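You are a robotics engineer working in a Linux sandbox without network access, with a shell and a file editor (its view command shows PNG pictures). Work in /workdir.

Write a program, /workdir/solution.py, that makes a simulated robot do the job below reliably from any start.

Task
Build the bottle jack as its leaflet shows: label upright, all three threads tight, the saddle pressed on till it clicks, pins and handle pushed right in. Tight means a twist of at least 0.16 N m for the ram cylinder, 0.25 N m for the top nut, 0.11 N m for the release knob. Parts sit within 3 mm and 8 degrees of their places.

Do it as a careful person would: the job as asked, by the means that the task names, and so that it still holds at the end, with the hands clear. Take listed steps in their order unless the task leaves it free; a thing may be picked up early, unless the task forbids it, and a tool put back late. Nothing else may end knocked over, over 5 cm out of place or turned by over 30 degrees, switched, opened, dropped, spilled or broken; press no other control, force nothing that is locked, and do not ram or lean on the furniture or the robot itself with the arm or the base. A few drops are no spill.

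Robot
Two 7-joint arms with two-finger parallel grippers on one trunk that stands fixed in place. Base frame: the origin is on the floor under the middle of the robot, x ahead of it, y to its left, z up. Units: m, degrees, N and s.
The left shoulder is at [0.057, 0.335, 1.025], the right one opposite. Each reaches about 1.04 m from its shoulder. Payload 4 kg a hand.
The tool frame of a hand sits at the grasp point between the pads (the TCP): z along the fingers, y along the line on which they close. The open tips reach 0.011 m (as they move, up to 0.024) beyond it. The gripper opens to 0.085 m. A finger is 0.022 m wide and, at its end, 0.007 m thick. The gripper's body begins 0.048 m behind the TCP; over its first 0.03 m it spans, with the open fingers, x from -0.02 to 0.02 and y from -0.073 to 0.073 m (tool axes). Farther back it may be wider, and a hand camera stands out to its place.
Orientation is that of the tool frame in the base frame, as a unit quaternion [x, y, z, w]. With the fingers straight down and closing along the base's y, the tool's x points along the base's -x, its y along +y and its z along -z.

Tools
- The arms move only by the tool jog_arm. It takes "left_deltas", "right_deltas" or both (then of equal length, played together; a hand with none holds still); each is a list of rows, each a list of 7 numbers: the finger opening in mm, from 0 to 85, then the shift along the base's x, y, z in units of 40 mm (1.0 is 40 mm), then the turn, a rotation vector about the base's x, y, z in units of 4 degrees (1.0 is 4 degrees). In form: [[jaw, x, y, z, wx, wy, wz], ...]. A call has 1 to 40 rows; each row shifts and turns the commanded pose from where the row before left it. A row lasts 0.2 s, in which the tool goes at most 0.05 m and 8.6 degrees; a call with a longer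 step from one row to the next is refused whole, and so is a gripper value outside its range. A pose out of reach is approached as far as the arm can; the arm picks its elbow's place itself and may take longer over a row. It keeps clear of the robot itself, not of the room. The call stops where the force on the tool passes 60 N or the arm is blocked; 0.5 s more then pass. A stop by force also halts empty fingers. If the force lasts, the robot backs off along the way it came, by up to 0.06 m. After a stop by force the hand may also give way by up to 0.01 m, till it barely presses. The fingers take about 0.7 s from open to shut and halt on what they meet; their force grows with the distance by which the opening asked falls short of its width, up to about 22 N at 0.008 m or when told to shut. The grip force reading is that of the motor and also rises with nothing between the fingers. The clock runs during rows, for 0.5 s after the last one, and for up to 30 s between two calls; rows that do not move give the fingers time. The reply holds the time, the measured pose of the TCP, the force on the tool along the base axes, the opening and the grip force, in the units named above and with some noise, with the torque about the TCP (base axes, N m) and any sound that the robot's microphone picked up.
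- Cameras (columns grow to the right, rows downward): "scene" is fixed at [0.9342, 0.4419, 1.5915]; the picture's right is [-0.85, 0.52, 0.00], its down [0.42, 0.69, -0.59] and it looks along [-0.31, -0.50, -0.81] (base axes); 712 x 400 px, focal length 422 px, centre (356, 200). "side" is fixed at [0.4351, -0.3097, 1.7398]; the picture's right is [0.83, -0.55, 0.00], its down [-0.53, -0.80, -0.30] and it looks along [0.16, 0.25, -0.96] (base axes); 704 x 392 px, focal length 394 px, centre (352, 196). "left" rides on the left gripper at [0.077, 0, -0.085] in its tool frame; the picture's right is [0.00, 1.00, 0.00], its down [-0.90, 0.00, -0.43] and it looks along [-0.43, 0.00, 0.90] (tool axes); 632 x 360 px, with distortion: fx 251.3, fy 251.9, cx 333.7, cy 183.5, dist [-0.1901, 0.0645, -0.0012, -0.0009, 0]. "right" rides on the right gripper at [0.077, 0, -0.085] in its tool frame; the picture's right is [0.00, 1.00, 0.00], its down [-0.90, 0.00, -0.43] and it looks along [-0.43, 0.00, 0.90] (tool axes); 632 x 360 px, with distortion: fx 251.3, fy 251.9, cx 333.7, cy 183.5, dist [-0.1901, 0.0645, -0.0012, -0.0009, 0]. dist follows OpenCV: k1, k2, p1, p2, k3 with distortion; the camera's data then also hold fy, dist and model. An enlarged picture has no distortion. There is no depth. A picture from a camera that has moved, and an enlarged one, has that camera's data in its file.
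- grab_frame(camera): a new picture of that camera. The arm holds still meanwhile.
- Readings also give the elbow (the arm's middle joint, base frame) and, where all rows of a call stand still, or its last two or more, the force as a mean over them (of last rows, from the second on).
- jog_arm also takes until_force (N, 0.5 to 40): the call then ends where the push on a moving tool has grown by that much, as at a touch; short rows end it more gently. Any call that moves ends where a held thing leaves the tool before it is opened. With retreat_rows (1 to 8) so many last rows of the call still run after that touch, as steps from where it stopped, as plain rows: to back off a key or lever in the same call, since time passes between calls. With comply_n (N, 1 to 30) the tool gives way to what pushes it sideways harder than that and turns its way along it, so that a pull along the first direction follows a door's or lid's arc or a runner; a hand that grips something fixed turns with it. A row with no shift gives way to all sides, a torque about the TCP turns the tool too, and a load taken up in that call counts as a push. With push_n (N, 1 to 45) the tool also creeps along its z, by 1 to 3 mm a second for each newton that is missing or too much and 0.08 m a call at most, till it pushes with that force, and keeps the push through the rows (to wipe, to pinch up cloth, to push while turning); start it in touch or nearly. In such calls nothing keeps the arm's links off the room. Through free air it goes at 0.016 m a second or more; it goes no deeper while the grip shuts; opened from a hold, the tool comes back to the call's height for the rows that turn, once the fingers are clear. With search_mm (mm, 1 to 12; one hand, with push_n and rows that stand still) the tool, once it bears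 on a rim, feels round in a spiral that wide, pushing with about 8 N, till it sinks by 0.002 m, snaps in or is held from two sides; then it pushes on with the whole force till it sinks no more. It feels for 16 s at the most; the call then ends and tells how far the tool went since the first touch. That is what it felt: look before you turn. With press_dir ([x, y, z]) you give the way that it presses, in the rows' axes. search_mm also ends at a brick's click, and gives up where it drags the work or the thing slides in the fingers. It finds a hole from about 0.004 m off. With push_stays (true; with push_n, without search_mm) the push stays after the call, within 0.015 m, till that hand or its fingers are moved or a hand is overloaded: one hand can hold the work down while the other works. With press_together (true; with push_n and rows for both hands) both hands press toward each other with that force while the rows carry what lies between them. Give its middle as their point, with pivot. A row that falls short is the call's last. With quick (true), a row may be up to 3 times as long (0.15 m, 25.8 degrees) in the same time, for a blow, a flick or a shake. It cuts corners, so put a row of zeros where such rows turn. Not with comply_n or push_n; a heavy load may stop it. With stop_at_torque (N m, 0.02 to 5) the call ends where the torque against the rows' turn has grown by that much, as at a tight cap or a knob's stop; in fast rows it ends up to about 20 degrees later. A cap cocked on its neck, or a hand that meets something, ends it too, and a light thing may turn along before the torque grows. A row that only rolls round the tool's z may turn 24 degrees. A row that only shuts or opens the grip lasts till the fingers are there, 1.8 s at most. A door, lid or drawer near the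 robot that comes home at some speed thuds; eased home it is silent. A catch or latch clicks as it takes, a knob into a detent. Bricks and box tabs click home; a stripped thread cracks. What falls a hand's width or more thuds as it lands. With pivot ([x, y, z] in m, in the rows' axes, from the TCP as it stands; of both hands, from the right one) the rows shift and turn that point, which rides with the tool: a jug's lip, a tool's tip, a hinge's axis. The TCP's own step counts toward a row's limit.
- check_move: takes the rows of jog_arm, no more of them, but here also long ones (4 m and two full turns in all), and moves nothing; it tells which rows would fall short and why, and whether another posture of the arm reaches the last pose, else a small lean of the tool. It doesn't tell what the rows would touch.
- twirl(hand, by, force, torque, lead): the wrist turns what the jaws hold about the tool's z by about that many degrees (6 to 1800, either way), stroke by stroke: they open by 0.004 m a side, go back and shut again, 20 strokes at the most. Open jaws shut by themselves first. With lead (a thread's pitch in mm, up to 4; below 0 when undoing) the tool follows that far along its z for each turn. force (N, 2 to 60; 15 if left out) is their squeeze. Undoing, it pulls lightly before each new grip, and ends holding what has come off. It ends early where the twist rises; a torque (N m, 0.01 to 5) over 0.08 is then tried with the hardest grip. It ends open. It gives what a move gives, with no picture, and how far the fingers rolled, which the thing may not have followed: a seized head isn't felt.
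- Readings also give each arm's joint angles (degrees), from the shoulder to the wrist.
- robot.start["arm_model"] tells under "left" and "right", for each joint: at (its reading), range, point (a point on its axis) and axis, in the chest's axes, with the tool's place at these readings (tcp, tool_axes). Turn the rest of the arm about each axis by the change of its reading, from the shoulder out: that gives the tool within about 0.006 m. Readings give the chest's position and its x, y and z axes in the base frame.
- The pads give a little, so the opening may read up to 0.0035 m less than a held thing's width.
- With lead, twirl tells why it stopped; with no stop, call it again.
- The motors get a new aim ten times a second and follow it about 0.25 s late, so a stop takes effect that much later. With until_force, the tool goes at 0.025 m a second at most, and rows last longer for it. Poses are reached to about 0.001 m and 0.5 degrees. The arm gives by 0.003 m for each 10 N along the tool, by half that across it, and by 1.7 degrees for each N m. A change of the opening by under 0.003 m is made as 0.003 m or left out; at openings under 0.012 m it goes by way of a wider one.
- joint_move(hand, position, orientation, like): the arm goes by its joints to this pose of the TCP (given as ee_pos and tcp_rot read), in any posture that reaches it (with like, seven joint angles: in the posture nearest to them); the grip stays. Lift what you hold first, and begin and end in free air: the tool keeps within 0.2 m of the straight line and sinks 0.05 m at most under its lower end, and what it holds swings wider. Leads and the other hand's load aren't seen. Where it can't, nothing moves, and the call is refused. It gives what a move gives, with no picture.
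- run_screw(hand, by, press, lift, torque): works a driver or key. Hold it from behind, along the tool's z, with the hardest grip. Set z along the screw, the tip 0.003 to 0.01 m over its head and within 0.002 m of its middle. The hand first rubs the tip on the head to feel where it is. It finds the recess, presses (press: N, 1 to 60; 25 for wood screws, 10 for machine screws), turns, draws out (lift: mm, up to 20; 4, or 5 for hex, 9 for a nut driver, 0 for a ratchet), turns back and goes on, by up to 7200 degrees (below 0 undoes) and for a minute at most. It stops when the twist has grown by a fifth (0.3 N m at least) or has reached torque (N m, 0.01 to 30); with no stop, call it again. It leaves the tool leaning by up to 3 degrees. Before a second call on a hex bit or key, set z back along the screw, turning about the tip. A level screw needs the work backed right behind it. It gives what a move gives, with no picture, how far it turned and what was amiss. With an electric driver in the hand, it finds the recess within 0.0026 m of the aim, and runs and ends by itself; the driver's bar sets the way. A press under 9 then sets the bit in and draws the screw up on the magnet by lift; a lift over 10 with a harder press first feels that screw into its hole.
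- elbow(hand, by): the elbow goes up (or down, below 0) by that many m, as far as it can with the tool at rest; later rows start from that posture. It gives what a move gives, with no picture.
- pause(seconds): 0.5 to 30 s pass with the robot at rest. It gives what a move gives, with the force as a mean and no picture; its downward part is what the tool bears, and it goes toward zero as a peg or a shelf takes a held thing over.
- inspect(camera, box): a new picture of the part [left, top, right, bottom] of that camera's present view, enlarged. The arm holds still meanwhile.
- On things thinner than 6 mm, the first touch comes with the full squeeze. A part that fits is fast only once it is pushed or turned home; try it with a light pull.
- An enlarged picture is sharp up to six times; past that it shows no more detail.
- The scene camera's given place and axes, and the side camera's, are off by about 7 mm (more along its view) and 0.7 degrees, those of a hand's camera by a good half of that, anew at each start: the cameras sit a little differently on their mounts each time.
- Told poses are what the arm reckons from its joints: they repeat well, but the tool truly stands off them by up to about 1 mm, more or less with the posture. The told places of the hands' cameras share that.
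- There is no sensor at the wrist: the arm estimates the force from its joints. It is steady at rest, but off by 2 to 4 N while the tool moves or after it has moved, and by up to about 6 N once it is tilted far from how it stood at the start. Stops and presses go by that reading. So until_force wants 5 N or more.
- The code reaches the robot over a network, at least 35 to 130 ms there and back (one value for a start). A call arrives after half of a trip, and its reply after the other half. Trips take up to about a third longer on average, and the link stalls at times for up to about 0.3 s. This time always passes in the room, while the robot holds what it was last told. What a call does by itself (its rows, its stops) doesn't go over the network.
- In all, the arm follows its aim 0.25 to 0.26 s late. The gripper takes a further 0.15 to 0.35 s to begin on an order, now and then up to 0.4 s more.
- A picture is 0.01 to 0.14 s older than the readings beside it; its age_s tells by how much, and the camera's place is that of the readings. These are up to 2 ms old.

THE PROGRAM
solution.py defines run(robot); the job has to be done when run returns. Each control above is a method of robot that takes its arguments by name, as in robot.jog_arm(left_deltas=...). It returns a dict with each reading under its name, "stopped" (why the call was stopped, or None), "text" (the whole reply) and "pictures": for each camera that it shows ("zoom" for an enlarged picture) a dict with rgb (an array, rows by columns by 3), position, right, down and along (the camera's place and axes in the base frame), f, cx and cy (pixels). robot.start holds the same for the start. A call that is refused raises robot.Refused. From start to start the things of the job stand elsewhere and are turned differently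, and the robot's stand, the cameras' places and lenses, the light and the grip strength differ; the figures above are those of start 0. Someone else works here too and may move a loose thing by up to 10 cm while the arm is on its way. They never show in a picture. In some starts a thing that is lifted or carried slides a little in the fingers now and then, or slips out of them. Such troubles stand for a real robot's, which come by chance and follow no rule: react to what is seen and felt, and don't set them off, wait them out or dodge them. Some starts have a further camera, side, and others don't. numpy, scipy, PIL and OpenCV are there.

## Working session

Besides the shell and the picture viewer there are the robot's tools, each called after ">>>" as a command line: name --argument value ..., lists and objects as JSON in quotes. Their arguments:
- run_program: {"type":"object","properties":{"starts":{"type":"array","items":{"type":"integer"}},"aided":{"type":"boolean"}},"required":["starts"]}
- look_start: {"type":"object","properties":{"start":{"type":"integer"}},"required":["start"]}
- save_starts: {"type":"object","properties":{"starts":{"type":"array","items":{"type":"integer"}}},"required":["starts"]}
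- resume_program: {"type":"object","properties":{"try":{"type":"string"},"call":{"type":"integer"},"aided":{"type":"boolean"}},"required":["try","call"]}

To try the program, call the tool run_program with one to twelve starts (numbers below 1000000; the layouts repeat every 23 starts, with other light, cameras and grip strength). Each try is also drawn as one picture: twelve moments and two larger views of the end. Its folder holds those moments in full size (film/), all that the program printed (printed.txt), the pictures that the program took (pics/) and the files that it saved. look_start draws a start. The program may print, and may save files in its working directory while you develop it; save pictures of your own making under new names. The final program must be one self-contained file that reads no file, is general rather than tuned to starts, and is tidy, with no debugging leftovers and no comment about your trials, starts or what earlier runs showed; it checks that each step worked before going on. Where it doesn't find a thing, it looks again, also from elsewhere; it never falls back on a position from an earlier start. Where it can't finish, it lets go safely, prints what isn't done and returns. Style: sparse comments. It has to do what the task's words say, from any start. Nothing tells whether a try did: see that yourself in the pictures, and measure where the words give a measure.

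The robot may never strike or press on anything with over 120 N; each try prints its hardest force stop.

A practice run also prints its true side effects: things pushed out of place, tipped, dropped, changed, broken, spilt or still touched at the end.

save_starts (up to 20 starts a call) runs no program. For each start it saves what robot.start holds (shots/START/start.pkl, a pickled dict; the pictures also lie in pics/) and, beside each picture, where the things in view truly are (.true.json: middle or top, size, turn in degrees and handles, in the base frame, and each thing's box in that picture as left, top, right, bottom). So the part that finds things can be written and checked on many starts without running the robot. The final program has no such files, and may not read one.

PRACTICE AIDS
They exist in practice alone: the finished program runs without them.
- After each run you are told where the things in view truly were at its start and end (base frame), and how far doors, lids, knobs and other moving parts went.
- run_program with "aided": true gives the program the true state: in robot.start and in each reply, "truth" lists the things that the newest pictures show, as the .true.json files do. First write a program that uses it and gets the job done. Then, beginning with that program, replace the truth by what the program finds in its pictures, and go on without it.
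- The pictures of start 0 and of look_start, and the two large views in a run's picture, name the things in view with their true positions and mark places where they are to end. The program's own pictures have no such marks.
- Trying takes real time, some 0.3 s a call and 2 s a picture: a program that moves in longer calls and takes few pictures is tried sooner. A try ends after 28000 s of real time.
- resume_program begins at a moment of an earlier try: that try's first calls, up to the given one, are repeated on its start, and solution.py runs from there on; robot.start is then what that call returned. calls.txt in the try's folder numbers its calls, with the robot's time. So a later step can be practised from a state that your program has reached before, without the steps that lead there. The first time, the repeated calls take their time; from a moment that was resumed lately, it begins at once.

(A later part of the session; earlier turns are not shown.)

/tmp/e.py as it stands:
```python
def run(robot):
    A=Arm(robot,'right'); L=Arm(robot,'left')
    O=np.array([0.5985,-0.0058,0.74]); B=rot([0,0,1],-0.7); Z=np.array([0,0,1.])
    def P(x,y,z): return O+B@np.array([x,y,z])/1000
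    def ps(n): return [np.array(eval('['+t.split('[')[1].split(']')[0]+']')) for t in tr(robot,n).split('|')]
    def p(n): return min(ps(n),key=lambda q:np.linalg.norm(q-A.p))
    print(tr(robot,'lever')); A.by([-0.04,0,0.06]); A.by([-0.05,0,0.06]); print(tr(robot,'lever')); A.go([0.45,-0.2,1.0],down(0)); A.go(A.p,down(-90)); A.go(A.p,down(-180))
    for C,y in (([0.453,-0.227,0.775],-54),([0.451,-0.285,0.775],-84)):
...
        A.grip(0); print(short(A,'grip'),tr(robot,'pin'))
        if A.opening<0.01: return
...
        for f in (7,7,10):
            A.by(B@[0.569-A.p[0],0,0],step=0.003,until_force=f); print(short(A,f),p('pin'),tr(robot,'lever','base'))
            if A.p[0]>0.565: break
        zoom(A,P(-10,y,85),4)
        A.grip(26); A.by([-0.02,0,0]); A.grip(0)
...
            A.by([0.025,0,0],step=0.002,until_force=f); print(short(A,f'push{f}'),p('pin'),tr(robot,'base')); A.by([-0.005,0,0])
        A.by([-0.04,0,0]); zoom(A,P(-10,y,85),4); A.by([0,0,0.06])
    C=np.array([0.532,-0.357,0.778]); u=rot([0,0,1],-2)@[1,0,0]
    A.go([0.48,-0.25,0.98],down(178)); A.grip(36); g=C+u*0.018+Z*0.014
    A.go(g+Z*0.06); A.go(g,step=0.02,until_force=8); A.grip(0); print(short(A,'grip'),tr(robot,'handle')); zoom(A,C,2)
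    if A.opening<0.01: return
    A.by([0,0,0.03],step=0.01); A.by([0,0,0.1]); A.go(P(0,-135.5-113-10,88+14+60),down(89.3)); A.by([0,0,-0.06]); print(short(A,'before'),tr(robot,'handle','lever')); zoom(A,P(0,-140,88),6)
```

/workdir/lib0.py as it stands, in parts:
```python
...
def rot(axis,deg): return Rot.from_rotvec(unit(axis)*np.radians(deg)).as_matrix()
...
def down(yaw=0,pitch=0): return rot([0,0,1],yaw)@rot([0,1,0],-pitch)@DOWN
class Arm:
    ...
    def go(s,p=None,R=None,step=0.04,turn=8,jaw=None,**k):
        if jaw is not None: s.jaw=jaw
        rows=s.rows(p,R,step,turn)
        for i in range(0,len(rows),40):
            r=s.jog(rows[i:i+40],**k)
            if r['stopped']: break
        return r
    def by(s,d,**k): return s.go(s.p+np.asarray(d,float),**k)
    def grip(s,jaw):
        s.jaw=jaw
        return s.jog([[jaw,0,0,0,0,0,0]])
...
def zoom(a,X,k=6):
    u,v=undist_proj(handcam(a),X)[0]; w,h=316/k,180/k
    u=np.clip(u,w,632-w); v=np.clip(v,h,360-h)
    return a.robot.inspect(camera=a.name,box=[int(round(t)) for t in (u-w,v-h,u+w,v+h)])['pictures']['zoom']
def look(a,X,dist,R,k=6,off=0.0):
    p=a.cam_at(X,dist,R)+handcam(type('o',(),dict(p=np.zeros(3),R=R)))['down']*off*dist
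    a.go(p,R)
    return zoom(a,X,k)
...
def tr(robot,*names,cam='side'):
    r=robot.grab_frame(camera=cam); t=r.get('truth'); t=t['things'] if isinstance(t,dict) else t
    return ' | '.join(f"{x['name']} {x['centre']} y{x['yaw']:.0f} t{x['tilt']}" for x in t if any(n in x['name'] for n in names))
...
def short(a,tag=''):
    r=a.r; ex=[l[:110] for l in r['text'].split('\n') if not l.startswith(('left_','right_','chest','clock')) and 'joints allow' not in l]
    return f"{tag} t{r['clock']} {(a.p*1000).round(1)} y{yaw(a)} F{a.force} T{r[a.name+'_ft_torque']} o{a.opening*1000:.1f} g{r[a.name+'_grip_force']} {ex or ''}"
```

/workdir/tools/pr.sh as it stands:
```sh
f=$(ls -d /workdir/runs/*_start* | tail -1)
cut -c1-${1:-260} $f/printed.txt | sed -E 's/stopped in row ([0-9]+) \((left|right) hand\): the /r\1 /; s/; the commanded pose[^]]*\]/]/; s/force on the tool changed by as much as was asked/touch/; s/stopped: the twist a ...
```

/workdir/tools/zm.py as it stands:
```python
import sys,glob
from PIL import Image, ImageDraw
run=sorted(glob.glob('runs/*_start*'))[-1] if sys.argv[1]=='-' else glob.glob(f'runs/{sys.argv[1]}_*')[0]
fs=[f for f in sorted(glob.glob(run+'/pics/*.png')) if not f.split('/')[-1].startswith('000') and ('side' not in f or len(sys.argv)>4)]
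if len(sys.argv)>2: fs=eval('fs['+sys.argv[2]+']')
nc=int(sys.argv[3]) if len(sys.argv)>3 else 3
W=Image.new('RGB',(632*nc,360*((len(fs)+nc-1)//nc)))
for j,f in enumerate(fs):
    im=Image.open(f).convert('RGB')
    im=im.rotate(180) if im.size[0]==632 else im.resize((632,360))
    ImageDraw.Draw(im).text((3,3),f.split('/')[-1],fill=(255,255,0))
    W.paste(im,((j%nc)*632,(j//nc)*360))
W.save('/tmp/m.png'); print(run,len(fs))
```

View /tmp/m.png

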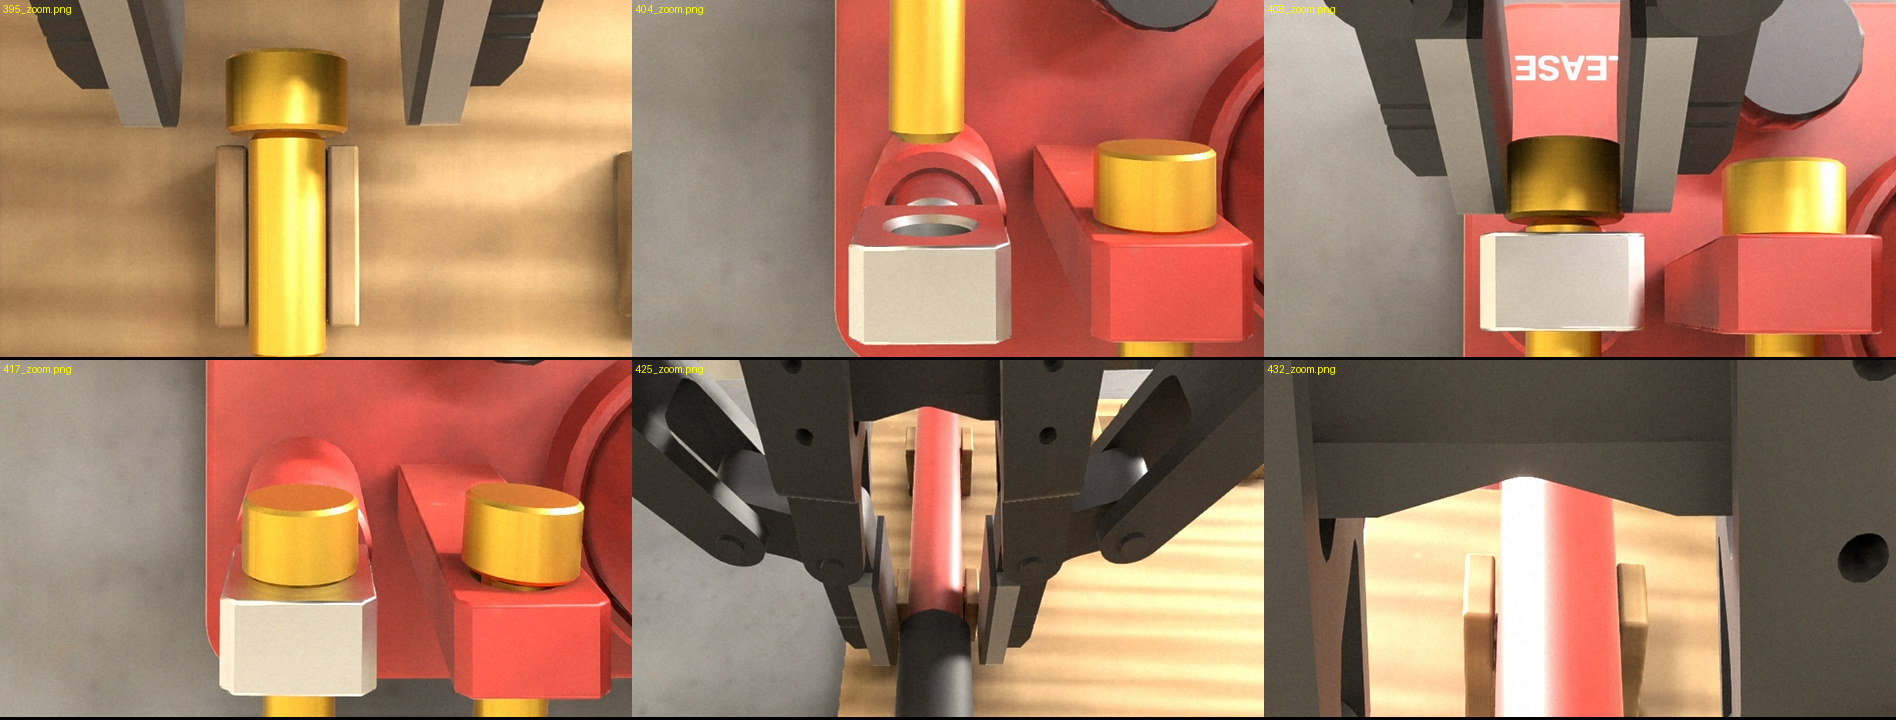

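```bash
cd /workdir; tail -11 runs/035_start14/calls.txt | tr '\n' ';'; python3 - <<'E'
s=open('/tmp/e.py').read()
s=s.replace("    print(tr(robot,'lever')); A.by([-0.04,0,0.06]); A.by([-0.05,0,0.06]); print(tr(robot,'lever'));","    print(tr(robot,'lever'));")
s=s.replace("A.go([0.45,-0.2,1.0],down(0)); A.go(A.p,down(-90)); A.go(A.p,down(-180))","A.go([0.5,-0.2,1.0],down(-180))")
i=s.index("    A.go([0.48,-0.25,0.98]")
s=s[:i]+'''    A.go([0.5,-0.25,0.98],down(178)); A.go(A.p,down(-90)); A.go(A.p,down(-2)); A.grip(32); g=C-u*0.030+Z*0.014
    A.go(g+Z*0.06); zoom(A,C,2); A.go(g,step=0.02,until_force=8); A.grip(0); print(short(A,'grip'),tr(robot,'handle')); zoom(A,C-u*0.06,3)
    if not 0.014<A.opening<0.018: return
    A.by([0,0,0.03],step=0.01); A.by([0,0,0.1]); A.go(P(0,-135.5-65-10,88+14+60),down(-90.7)); A.by([0,0,-0.06]); print(short(A,'before'),tr(robot,'handle','lever')); zoom(A,P(0,-140,88),5)
'''
open('/tmp/e.py','w').write(s)
E
cat lib0.py /tmp/e.py > solution.py
```

```text
295 740.0 s grab_frame;296 740.1 s inspect;297 741.4 s jog_arm;298 741.5 s grab_frame;299 743.3 s jog_arm;300 743.4 s grab_frame;301 746.4 s jog_arm;302 749.5 s jog_arm;303 752.5 s jog_arm;304 755.2 s jog_arm;305 755.4 s inspect;
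```

>>> resume_program --try "runs/035_start14" --call 300 --aided true

```text
start 14: the program ran to its end; ended at 825 s after 72 calls; force stops 0; side effects: bj handle is still touched; picture: runs/039_start14/film.png
truly, at the start (base frame, m): tank o-ring middle [0.53, 0.159, 0.769], turned -90.0 degrees; oil tank middle [0.697, 0.04, 0.79], turned -44.0 degrees; jack ram middle [0.63, 0.255, 0.82], turned -90.0 degrees; wiper ring middle [0.542, 0.254, 0.769], turned -90.0 degrees; pump plunger middle [0.575, -0.228, 0.786], turned -92.0 degrees; pump lever middle [0.395, 0.041, 0.753], turned 146.0 degrees; clevis pin middle [0.453, -0.227, 0.775], turned -92.0 degrees; clevis pin middle [0.451, -0.285, 0.775], turned -92.0 degrees; jack handle middle [0.532, -0.357, 0.778], turned -2.0 degrees; ram cylinder middle [0.706, -0.113, 0.756], turned -48.0 degrees; top nut middle [0.47, -0.123, 0.753], turned -128.0 degrees; jack saddle middle [0.635, -0.23, 0.758], turned -92.0 degrees; release knob middle [0.62, -0.142, 0.753], turned 12.0 degrees; jack parts board middle [0.622, 0.203, 0.755], turned -90.0 degrees; jack parts board middle [0.534, -0.292, 0.759], turned -92.0 degrees; jack base middle [0.589, -0.04, 0.788], turned -90.0 degrees
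truly, at the end (base frame, m): oil tank middle [0.599, -0.005, 0.813], turned -91.0 degrees; jack ram middle [0.599, -0.006, 0.83], turned -91.0 degrees; wiper ring middle [0.599, -0.006, 0.887], turned -90.0 degrees; pump plunger middle [0.596, -0.09, 0.796], turned 88.0 degrees; pump lever middle [0.68, -0.095, 0.751], turned -86.0 degrees; clevis pin middle [0.601, -0.06, 0.825], turned -96.0 degrees; clevis pin middle [0.6, -0.09, 0.824], turned -92.0 degrees; jack handle middle [0.595, -0.246, 0.828], turned -91.0 degrees; top nut middle [0.599, -0.006, 0.876], turned 176.0 degrees; jack saddle middle [0.599, -0.006, 0.905], turned -92.0 degrees; release knob middle [0.555, -0.049, 0.771], turned 69.0 degrees; jack parts board middle [0.534, -0.292, 0.759], turned -92.0 degrees; jack base middle [0.588, -0.04, 0.788], turned -91.0 degrees; bottle jack leaflet middle [0.897, -0.107, 0.873], turned -88.0 degrees; o-ring carton middle [0.459, 0.426, 0.75], turned -4.0 degrees; paste tin middle [0.559, 0.426, 0.749], turned -90.0 degrees
pump lever [0.68, -0.095, 0.751] y-86 t90
grip t752.7 [ 422.8 -226.6  792. ] y178.1 F[ 0.3  1.6 -0.8] T[-0.39, -0.12, 0.05] o16.0 g34.7  clevis pin [0.453, -0.227, 0.775] y-93 t0 | clevis pin [0.451, -0.285, 0.775] y-92 t0
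before t758.2 [530.4 -59.  841.7] y179.0 F[ 0.8  0.7 -0.8] T[-0.09, -0.16, 0.0] o16.0 g35.0  [ 0.56  -0.06   0.825]
7 t761.7 [569.4 -59.3 841.5] y179.0 F[-0.6  1.2 -0.1] T[-0.34, -0.18, -0.06] o16.0 g35.3  [ 0.599 -0.06   0.825] pump lever [0.68, -0.095, 0.751] y-86 t90 | jack base [0.588, -0.04, 0.788] y-91 t0
push6 t768.0 [561.7 -58.8 841.7] y179.0 F[-0.7  1.9 -0.3] T[-0.46, 0.0, -0.21] o0.0 g25.3 ['stopped in row 10 (right hand): the force on the tool changed by as much as was asked; the commanded pose now '] [ 0.601 -0.06   0.824] jack base [0.588, -0.04, 0.788] y-91 t0
grip t779.5 [ 421.6 -283.8  791.2] y178.0 F[0.3 1.3 0.4] T[-0.19, 0.06, -0.06] o16.0 g34.3  clevis pin [0.601, -0.06, 0.824] y-91 t0 | clevis pin [0.451, -0.285, 0.775] y-93 t1
before t787.2 [529.5 -89.1 841.5] y179.4 F[ 0.2  0.9 -0.3] T[-0.42, -0.05, -0.11] o16.0 g34.3  [ 0.559 -0.089  0.825]
7 t790.9 [569.6 -88.9 841.3] y179.4 F[-1.7  2.6  0.2] T[-0.48, -0.37, -0.21] o16.0 g34.8  [ 0.599 -0.089  0.825] pump lever [0.68, -0.095, 0.751] y-86 t90 | jack base [0.588, -0.04, 0.788] y-91 t0
push6 t797.3 [562.  -88.4 842.1] y179.4 F[-1.9  0.4 -0.1] T[-0.23, -0.32, -0.18] o0.0 g28.1 ['stopped in row 9 (right hand): the force on the tool changed by as much as was asked; the commanded pose now l'] [ 0.602 -0.09   0.824] jack base [0.588, -0.04, 0.788] y-91 t0
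grip t817.6 [ 502.1 -356.   792.3] y-2.3 F[0.  0.5 0.5] T[-0.03, 0.1, 0.12] o15.1 g34.8  jack handle [0.532, -0.357, 0.778] y-2 t4
before t825.0 [ 596.1 -216.8  842. ] y-90.6 F[-0.2 -0.5 -0.1] T[0.07, -0.26, -0.19] o15.1 g35.0  pump lever [0.68, -0.095, 0.751] y-86 t90 | jack handle [0.596, -0.246, 0.828] y-90 t4
```

```bash
cd /workdir; sh tools/pr.sh 240 | head -3 ; python3 tools/zm.py - -9: ; tail -1 runs/039_start14/calls.txt
```

```text
pump lever [0.68, -0.095, 0.751] y-86 t90
grip t752.7 [ 422.8 -226.6  792. ] y178.1 F[ 0.3  1.6 -0.8] T[-0.39, -0.12, 0.05] o16.0 g34.7  clevis pin [0.453, -0.227, 0.775] y-93 t0 | clevis pin [0.451, -0.285, 0.775] y-92 t0
before t758.2 [530.4 -59.  841.7] y179.0 F[ 0.8  0.7 -0.8] T[-0.09, -0.16, 0.0] o16.0 g35.0  [ 0.56  -0.06   0.825]
runs/039_start14 9
372 825.3 s inspect
```

View /tmp/m.png

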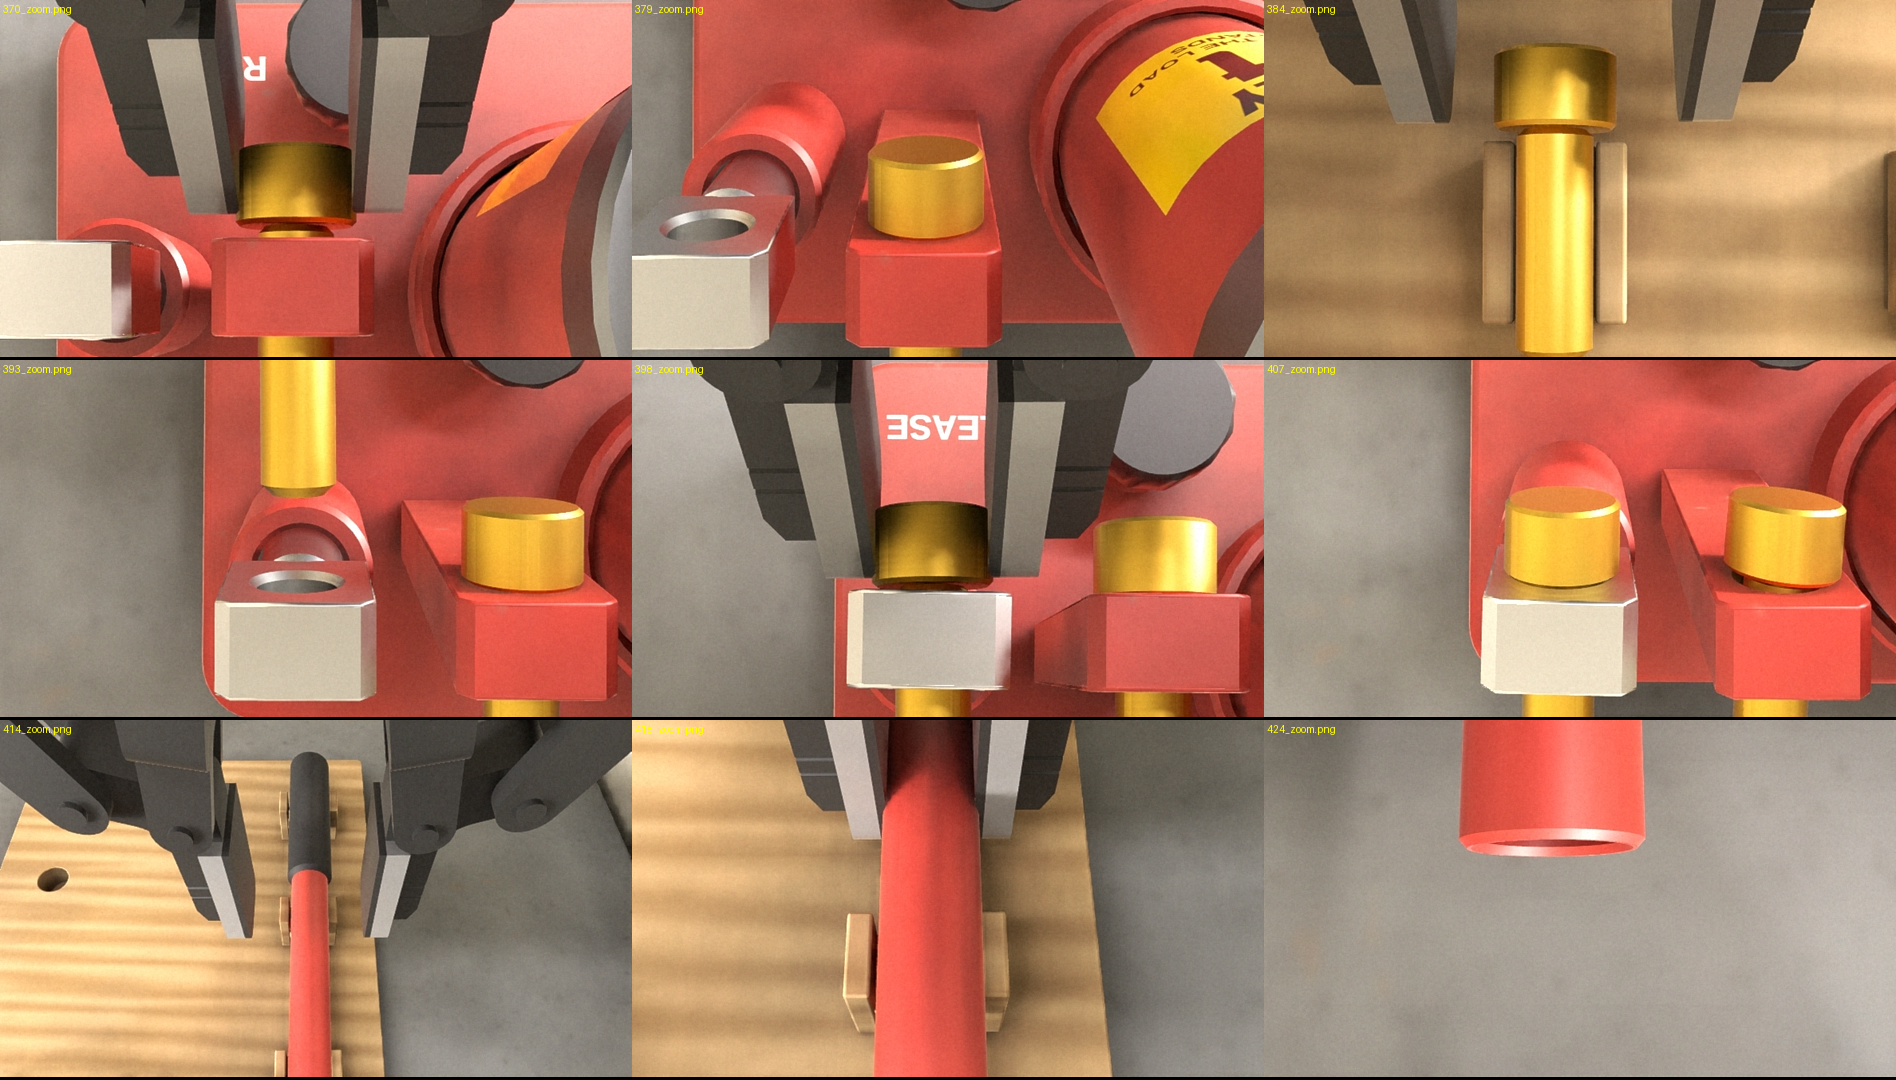

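```bash
cd /workdir; sed -n 270,284p runs/035_start14/calls.txt | tr '\n' ';'; python3 - <<'E'
s=open('/tmp/e.py').read()
s=s.replace("    print(tr(robot,'lever'));",'''    def push(z,step=0.003):
        for k in range(3):
            A.go([A.p[0],A.p[1],z-0.004],step=step,until_force=8)
            if A.p[2]<z+0.002: return True
    print(tr(robot,'plunger'))
    C=np.array([0.395,0.041,0.74]); a=rot([0,0,1],146)@[1,0,0]; R=down(146-180)
    A.grip(36); A.go([0.45,-0.1,1.0],down(-150)); A.go([0.45,0,1.0],R); A.go(C+[0,0,0.2]+a*0.0,R); A.go(C+[0,0,0.008+0.0243]-a*0.009,step=0.02,until_force=8)
    A.grip(0); print(short(A,'grip'),tr(robot,'lever'))
    A.by([0,0,0.03],step=0.01); A.by([0,0,0.2]); A.go(P(0,-120,250),down(-150));  A.go(P(0,-120,250),down(-270.7)); A.go(P(0,-78,96+32.3+8)); print(short(A,'over'),tr(robot,'lever')); zoom(A,P(0,-84,96),3)
    d=P(0,-87,0)-p('lever'); A.by([d[0],d[1],0])
    ok=push(0.8463); print(short(A,'down'),tr(robot,'lever','plunger'))
    if not ok: return
    A.grip(30); print(short(A,'open'),tr(robot,'lever')); A.by([0,-0.01,0.16]); print(tr(robot,'lever','plunger','base'))
   ''').replace("0.569-A.p[0]","0.567-A.p[0]").replace("A.p[0]>0.565","A.p[0]>0.563")
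s+='''    d=P(0,-135.5-95-5,87.5)-p('handle'); A.by(d); zoom(A,P(0,-140,88),5)
    for f in (7,7,10):
        A.by(B@[0,-0.165-A.p[1],0],step=0.003,until_force=f); print(short(A,f),tr(robot,'handle','base'))
    zoom(A,P(0,-140,88),4); A.grip(30); A.by([0,0,0.05]); print(tr(robot,'handle','lever','pin','plunger')); 
    A.by([-0.1,0,0.05]); A.go(A.p,down(0)); look(A,P(0,-110,85),0.25,down(0,30),3); 
'''
open('/tmp/e.py','w').write(s)
E
cat lib0.py /tmp/e.py > solution.py
```

```text
270 696.2 s jog_arm;271 701.0 s jog_arm;272 701.1 s grab_frame;273 701.3 s inspect;274 702.7 s jog_arm;275 702.8 s grab_frame;276 704.3 s jog_arm;277 705.5 s jog_arm;278 709.3 s jog_arm;279 713.0 s jog_arm;280 714.3 s jog_arm;281 721.5 s jog_arm;282 721.7 s inspect;283 722.9 s jog_arm;284 723.0 s grab_frame;
```

```bash
cd /workdir; ls; ls src tools; cat solution.py | tail -120
```

```text
lib0.py
pics
runs
shots
solution.py
src
start0
tools
src:
00_head.py
10_hand.py
20_vision.py

tools:
dev.py
kin0.py
lay.py
mont.py
pr.sh
px.py
zm.py
        r=s.r;n=s.name
        print(tag,'t',r['clock'],'p',s.p,'rv',np.degrees(Rot.from_matrix(s.R@DOWN.T).as_rotvec()).round(2),'F',s.force,'T',r[n+'_ft_torque'],'open',s.opening,'gf',r[n+'_grip_force'],'q',s.q,'stop',r['stopped'])
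        ex=[l for l in r['text'].split('\n') if not l.startswith(('left_','right_','chest','clock'))]
        if ex: print('    >>',ex)
    def jog(s,rows,**k):
        return s.take(s.robot.jog_arm(**{s.name+'_deltas':[[float(x) for x in r] for r in rows]},**k))
    def rows(s,p=None,R=None,step=0.04,turn=8,n=1):
        p=s.p if p is None else np.asarray(p,float); R=s.R if R is None else R
        d=p-s.p; w=np.degrees(Rot.from_matrix(R@s.R.T).as_rotvec())
        n=int(max(n,np.ceil(np.linalg.norm(d)/step),np.ceil(np.linalg.norm(w)/turn)))
        return [[s.jaw,*(d/n/0.04),*(w/n/4)]]*n
    def go(s,p=None,R=None,step=0.04,turn=8,jaw=None,**k):
        if jaw is not None: s.jaw=jaw
        rows=s.rows(p,R,step,turn)
        for i in range(0,len(rows),40):
            r=s.jog(rows[i:i+40],**k)
            if r['stopped']: break
        return r
    def by(s,d,**k): return s.go(s.p+np.asarray(d,float),**k)
    def grip(s,jaw):
        s.jaw=jaw
        return s.jog([[jaw,0,0,0,0,0,0]])
    def cam_at(s,target,dist,R):
        along=R@np.array([-0.43,0,0.903]); c=np.asarray(target)-along*dist
        return c-R@np.array([0.077,0,-0.085])
def undist_proj(pic,X):
    X=np.atleast_2d(X)-pic['position']
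    x=X@pic['right']/(X@pic['along']); y=X@pic['down']/(X@pic['along'])
    if 'dist' in pic:
        k1,k2,p1,p2,k3=pic['dist']; r2=x*x+y*y; g=1+k1*r2+k2*r2*r2+k3*r2**3
        x,y=x*g+2*p1*x*y+p2*(r2+2*x*x),y*g+p1*(r2+2*y*y)+2*p2*x*y
    return np.c_[pic['f']*x+pic['cx'],pic.get('fy',pic['f'])*y+pic['cy']]
def handcam(a):
    return dict(position=a.p+a.R@[0.077,0,-0.085],right=a.R@[0,1,0],down=a.R@[-0.9026,0,-0.4305],along=a.R@[-0.4305,0,0.9026],f=251.3,fy=251.9,cx=333.7,cy=183.5,dist=[-0.1901,0.0645,-0.0012,-0.0009,0])
def zoom(a,X,k=6):
    u,v=undist_proj(handcam(a),X)[0]; w,h=316/k,180/k
    u=np.clip(u,w,632-w); v=np.clip(v,h,360-h)
    return a.robot.inspect(camera=a.name,box=[int(round(t)) for t in (u-w,v-h,u+w,v+h)])['pictures']['zoom']
def look(a,X,dist,R,k=6,off=0.0):
    p=a.cam_at(X,dist,R)+handcam(type('o',(),dict(p=np.zeros(3),R=R)))['down']*off*dist
    a.go(p,R)
    return zoom(a,X,k)
def truth(robot,*names,cam='side'):
    r=robot.grab_frame(camera=cam)
    t=r.get('truth')
    t=t['things'] if isinstance(t,dict) else t
    out={}
    for x in t:
        if x['name'] in names:
            print('   truth',{k:v for k,v in x.items() if k not in('box','size')}); out[x['name']]=x
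    return out
def fk(m,q):
    R=np.eye(3); t=np.zeros(3); pts=[];axs=[]
    for a0,qq,p,ax in zip(m['at'],q,m['point'],m['axis']):
        p=np.array(p); ax=unit(ax)
        pts.append(R@p+t); axs.append(R@ax)
        Q=rot(ax,qq-a0)
        t=t+R@(p-Q@p); R=R@Q
    o=np.array([0,0,1.0248])
    return np.array(pts)+o,np.array(axs),R@np.array(m['tcp'])+t+o,R@np.array(m['tool_axes']).T
def jm(a,p,R,like=None):
    k={} if like is None else dict(like=[float(x) for x in like])
    try: a.take(a.robot.joint_move(hand=a.name,position=[float(x) for x in p],orientation=Rot.from_matrix(R).as_quat().tolist(),**k))
    except a.robot.Refused as e: print('refused',e)
def brief(a,tag=''):
    r=a.r; ex=[l for l in r['text'].split('\n') if not l.startswith(('left_','right_','chest','clock')) and 'joints allow' not in l]
    print(tag,'t',r['clock'],a.p,np.degrees(Rot.from_matrix(a.R@DOWN.T).as_rotvec()).round(1),'F',a.force,'T',r[a.name+'_ft_torque'],'o',a.opening,'q',a.q,'el',r[a.name+'_elbow'],ex or '')
Arm.say=brief
def tr(robot,*names,cam='side'):
    r=robot.grab_frame(camera=cam); t=r.get('truth'); t=t['things'] if isinstance(t,dict) else t
    return ' | '.join(f"{x['name']} {x['centre']} y{x['yaw']:.0f} t{x['tilt']}" for x in t if any(n in x['name'] for n in names))
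def yaw(a): return np.degrees(np.arctan2((a.R@DOWN.T)[1,0],(a.R@DOWN.T)[0,0])).round(1)
def short(a,tag=''):
    r=a.r; ex=[l[:110] for l in r['text'].split('\n') if not l.startswith(('left_','right_','chest','clock')) and 'joints allow' not in l]
    return f"{tag} t{r['clock']} {(a.p*1000).round(1)} y{yaw(a)} F{a.force} T{r[a.name+'_ft_torque']} o{a.opening*1000:.1f} g{r[a.name+'_grip_force']} {ex or ''}"
def run(robot):
    A=Arm(robot,'right'); L=Arm(robot,'left')
    O=np.array([0.5985,-0.0058,0.74]); B=rot([0,0,1],-0.7); Z=np.array([0,0,1.])
    def P(x,y,z): return O+B@np.array([x,y,z])/1000
    def ps(n): return [np.array(eval('['+t.split('[')[1].split(']')[0]+']')) for t in tr(robot,n).split('|')]
    def p(n): return min(ps(n),key=lambda q:np.linalg.norm(q-A.p))
    def push(z,step=0.003):
        for k in range(3):
            A.go([A.p[0],A.p[1],z-0.004],step=step,until_force=8)
            if A.p[2]<z+0.002: return True
    print(tr(robot,'plunger'))
    C=np.array([0.395,0.041,0.74]); a=rot([0,0,1],146)@[1,0,0]; R=down(146-180)
    A.grip(36); A.go([0.45,-0.1,1.0],down(-150)); A.go([0.45,0,1.0],R); A.go(C+[0,0,0.2]+a*0.0,R); A.go(C+[0,0,0.008+0.0243]-a*0.009,step=0.02,until_force=8)
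    A.grip(0); print(short(A,'grip'),tr(robot,'lever'))
    A.by([0,0,0.03],step=0.01); A.by([0,0,0.2]); A.go(P(0,-120,250),down(-150));  A.go(P(0,-120,250),down(-270.7)); A.go(P(0,-78,96+32.3+8)); print(short(A,'over'),tr(robot,'lever')); zoom(A,P(0,-84,96),3)
    d=P(0,-87,0)-p('lever'); A.by([d[0],d[1],0])
    ok=push(0.8463); print(short(A,'down'),tr(robot,'lever','plunger'))
    if not ok: return
    A.grip(30); print(short(A,'open'),tr(robot,'lever')); A.by([0,-0.01,0.16]); print(tr(robot,'lever','plunger','base'))
    A.go([0.5,-0.2,1.0],down(-180))
    for C,y in (([0.453,-0.227,0.775],-54),([0.451,-0.285,0.775],-84)):
        u=rot([0,0,1],-2)@[1,0,0]; R=down(178,-25); g=np.array(C)-u*(0.010+0.0203)+Z*0.0165
        A.grip(30); A.go(g+Z*0.06,R); A.go(g,step=0.02,until_force=8); zoom(A,C,4)
        A.grip(0); print(short(A,'grip'),tr(robot,'pin'))
        if A.opening<0.01: return
        A.by([0,0,0.03],step=0.01); A.by([0,0,0.08]); A.go(P(-9.5-50.3-8,y,85+16.5),down(179.3,-25))
        d=P(-9.5-28,y,85)-p('pin'); assert np.linalg.norm(d)<0.01; A.by(d); print(short(A,'before'),p('pin')); zoom(A,P(-10,y,85),4)
        for f in (7,7,10):
            A.by(B@[0.567-A.p[0],0,0],step=0.003,until_force=f); print(short(A,f),p('pin'),tr(robot,'lever','base'))
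            if A.p[0]>0.563: break
        zoom(A,P(-10,y,85),4)
        A.grip(26); A.by([-0.02,0,0]); A.grip(0)
        for f in (6,):
            A.by([0.025,0,0],step=0.002,until_force=f); print(short(A,f'push{f}'),p('pin'),tr(robot,'base')); A.by([-0.005,0,0])
        A.by([-0.04,0,0]); zoom(A,P(-10,y,85),4); A.by([0,0,0.06])
    C=np.array([0.532,-0.357,0.778]); u=rot([0,0,1],-2)@[1,0,0]
    A.go([0.5,-0.25,0.98],down(178)); A.go(A.p,down(-90)); A.go(A.p,down(-2)); A.grip(32); g=C-u*0.030+Z*0.014
    A.go(g+Z*0.06); zoom(A,C,2); A.go(g,step=0.02,until_force=8); A.grip(0); print(short(A,'grip'),tr(robot,'handle')); zoom(A,C-u*0.06,3)
    if not 0.014<A.opening<0.018: return
    A.by([0,0,0.03],step=0.01); A.by([0,0,0.1]); A.go(P(0,-135.5-65-10,88+14+60),down(-90.7)); A.by([0,0,-0.06]); print(short(A,'before'),tr(robot,'handle','lever')); zoom(A,P(0,-140,88),5)
    d=P(0,-135.5-95-5,87.5)-p('handle'); A.by(d); zoom(A,P(0,-140,88),5)
    for f in (7,7,10):
        A.by(B@[0,-0.165-A.p[1],0],step=0.003,until_force=f); print(short(A,f),tr(robot,'handle','base'))
    zoom(A,P(0,-140,88),4); A.grip(30); A.by([0,0,0.05]); print(tr(robot,'handle','lever','pin','plunger')); 
    A.by([-0.1,0,0.05]); A.go(A.p,down(0)); look(A,P(0,-110,85),0.25,down(0,30),3); 
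```

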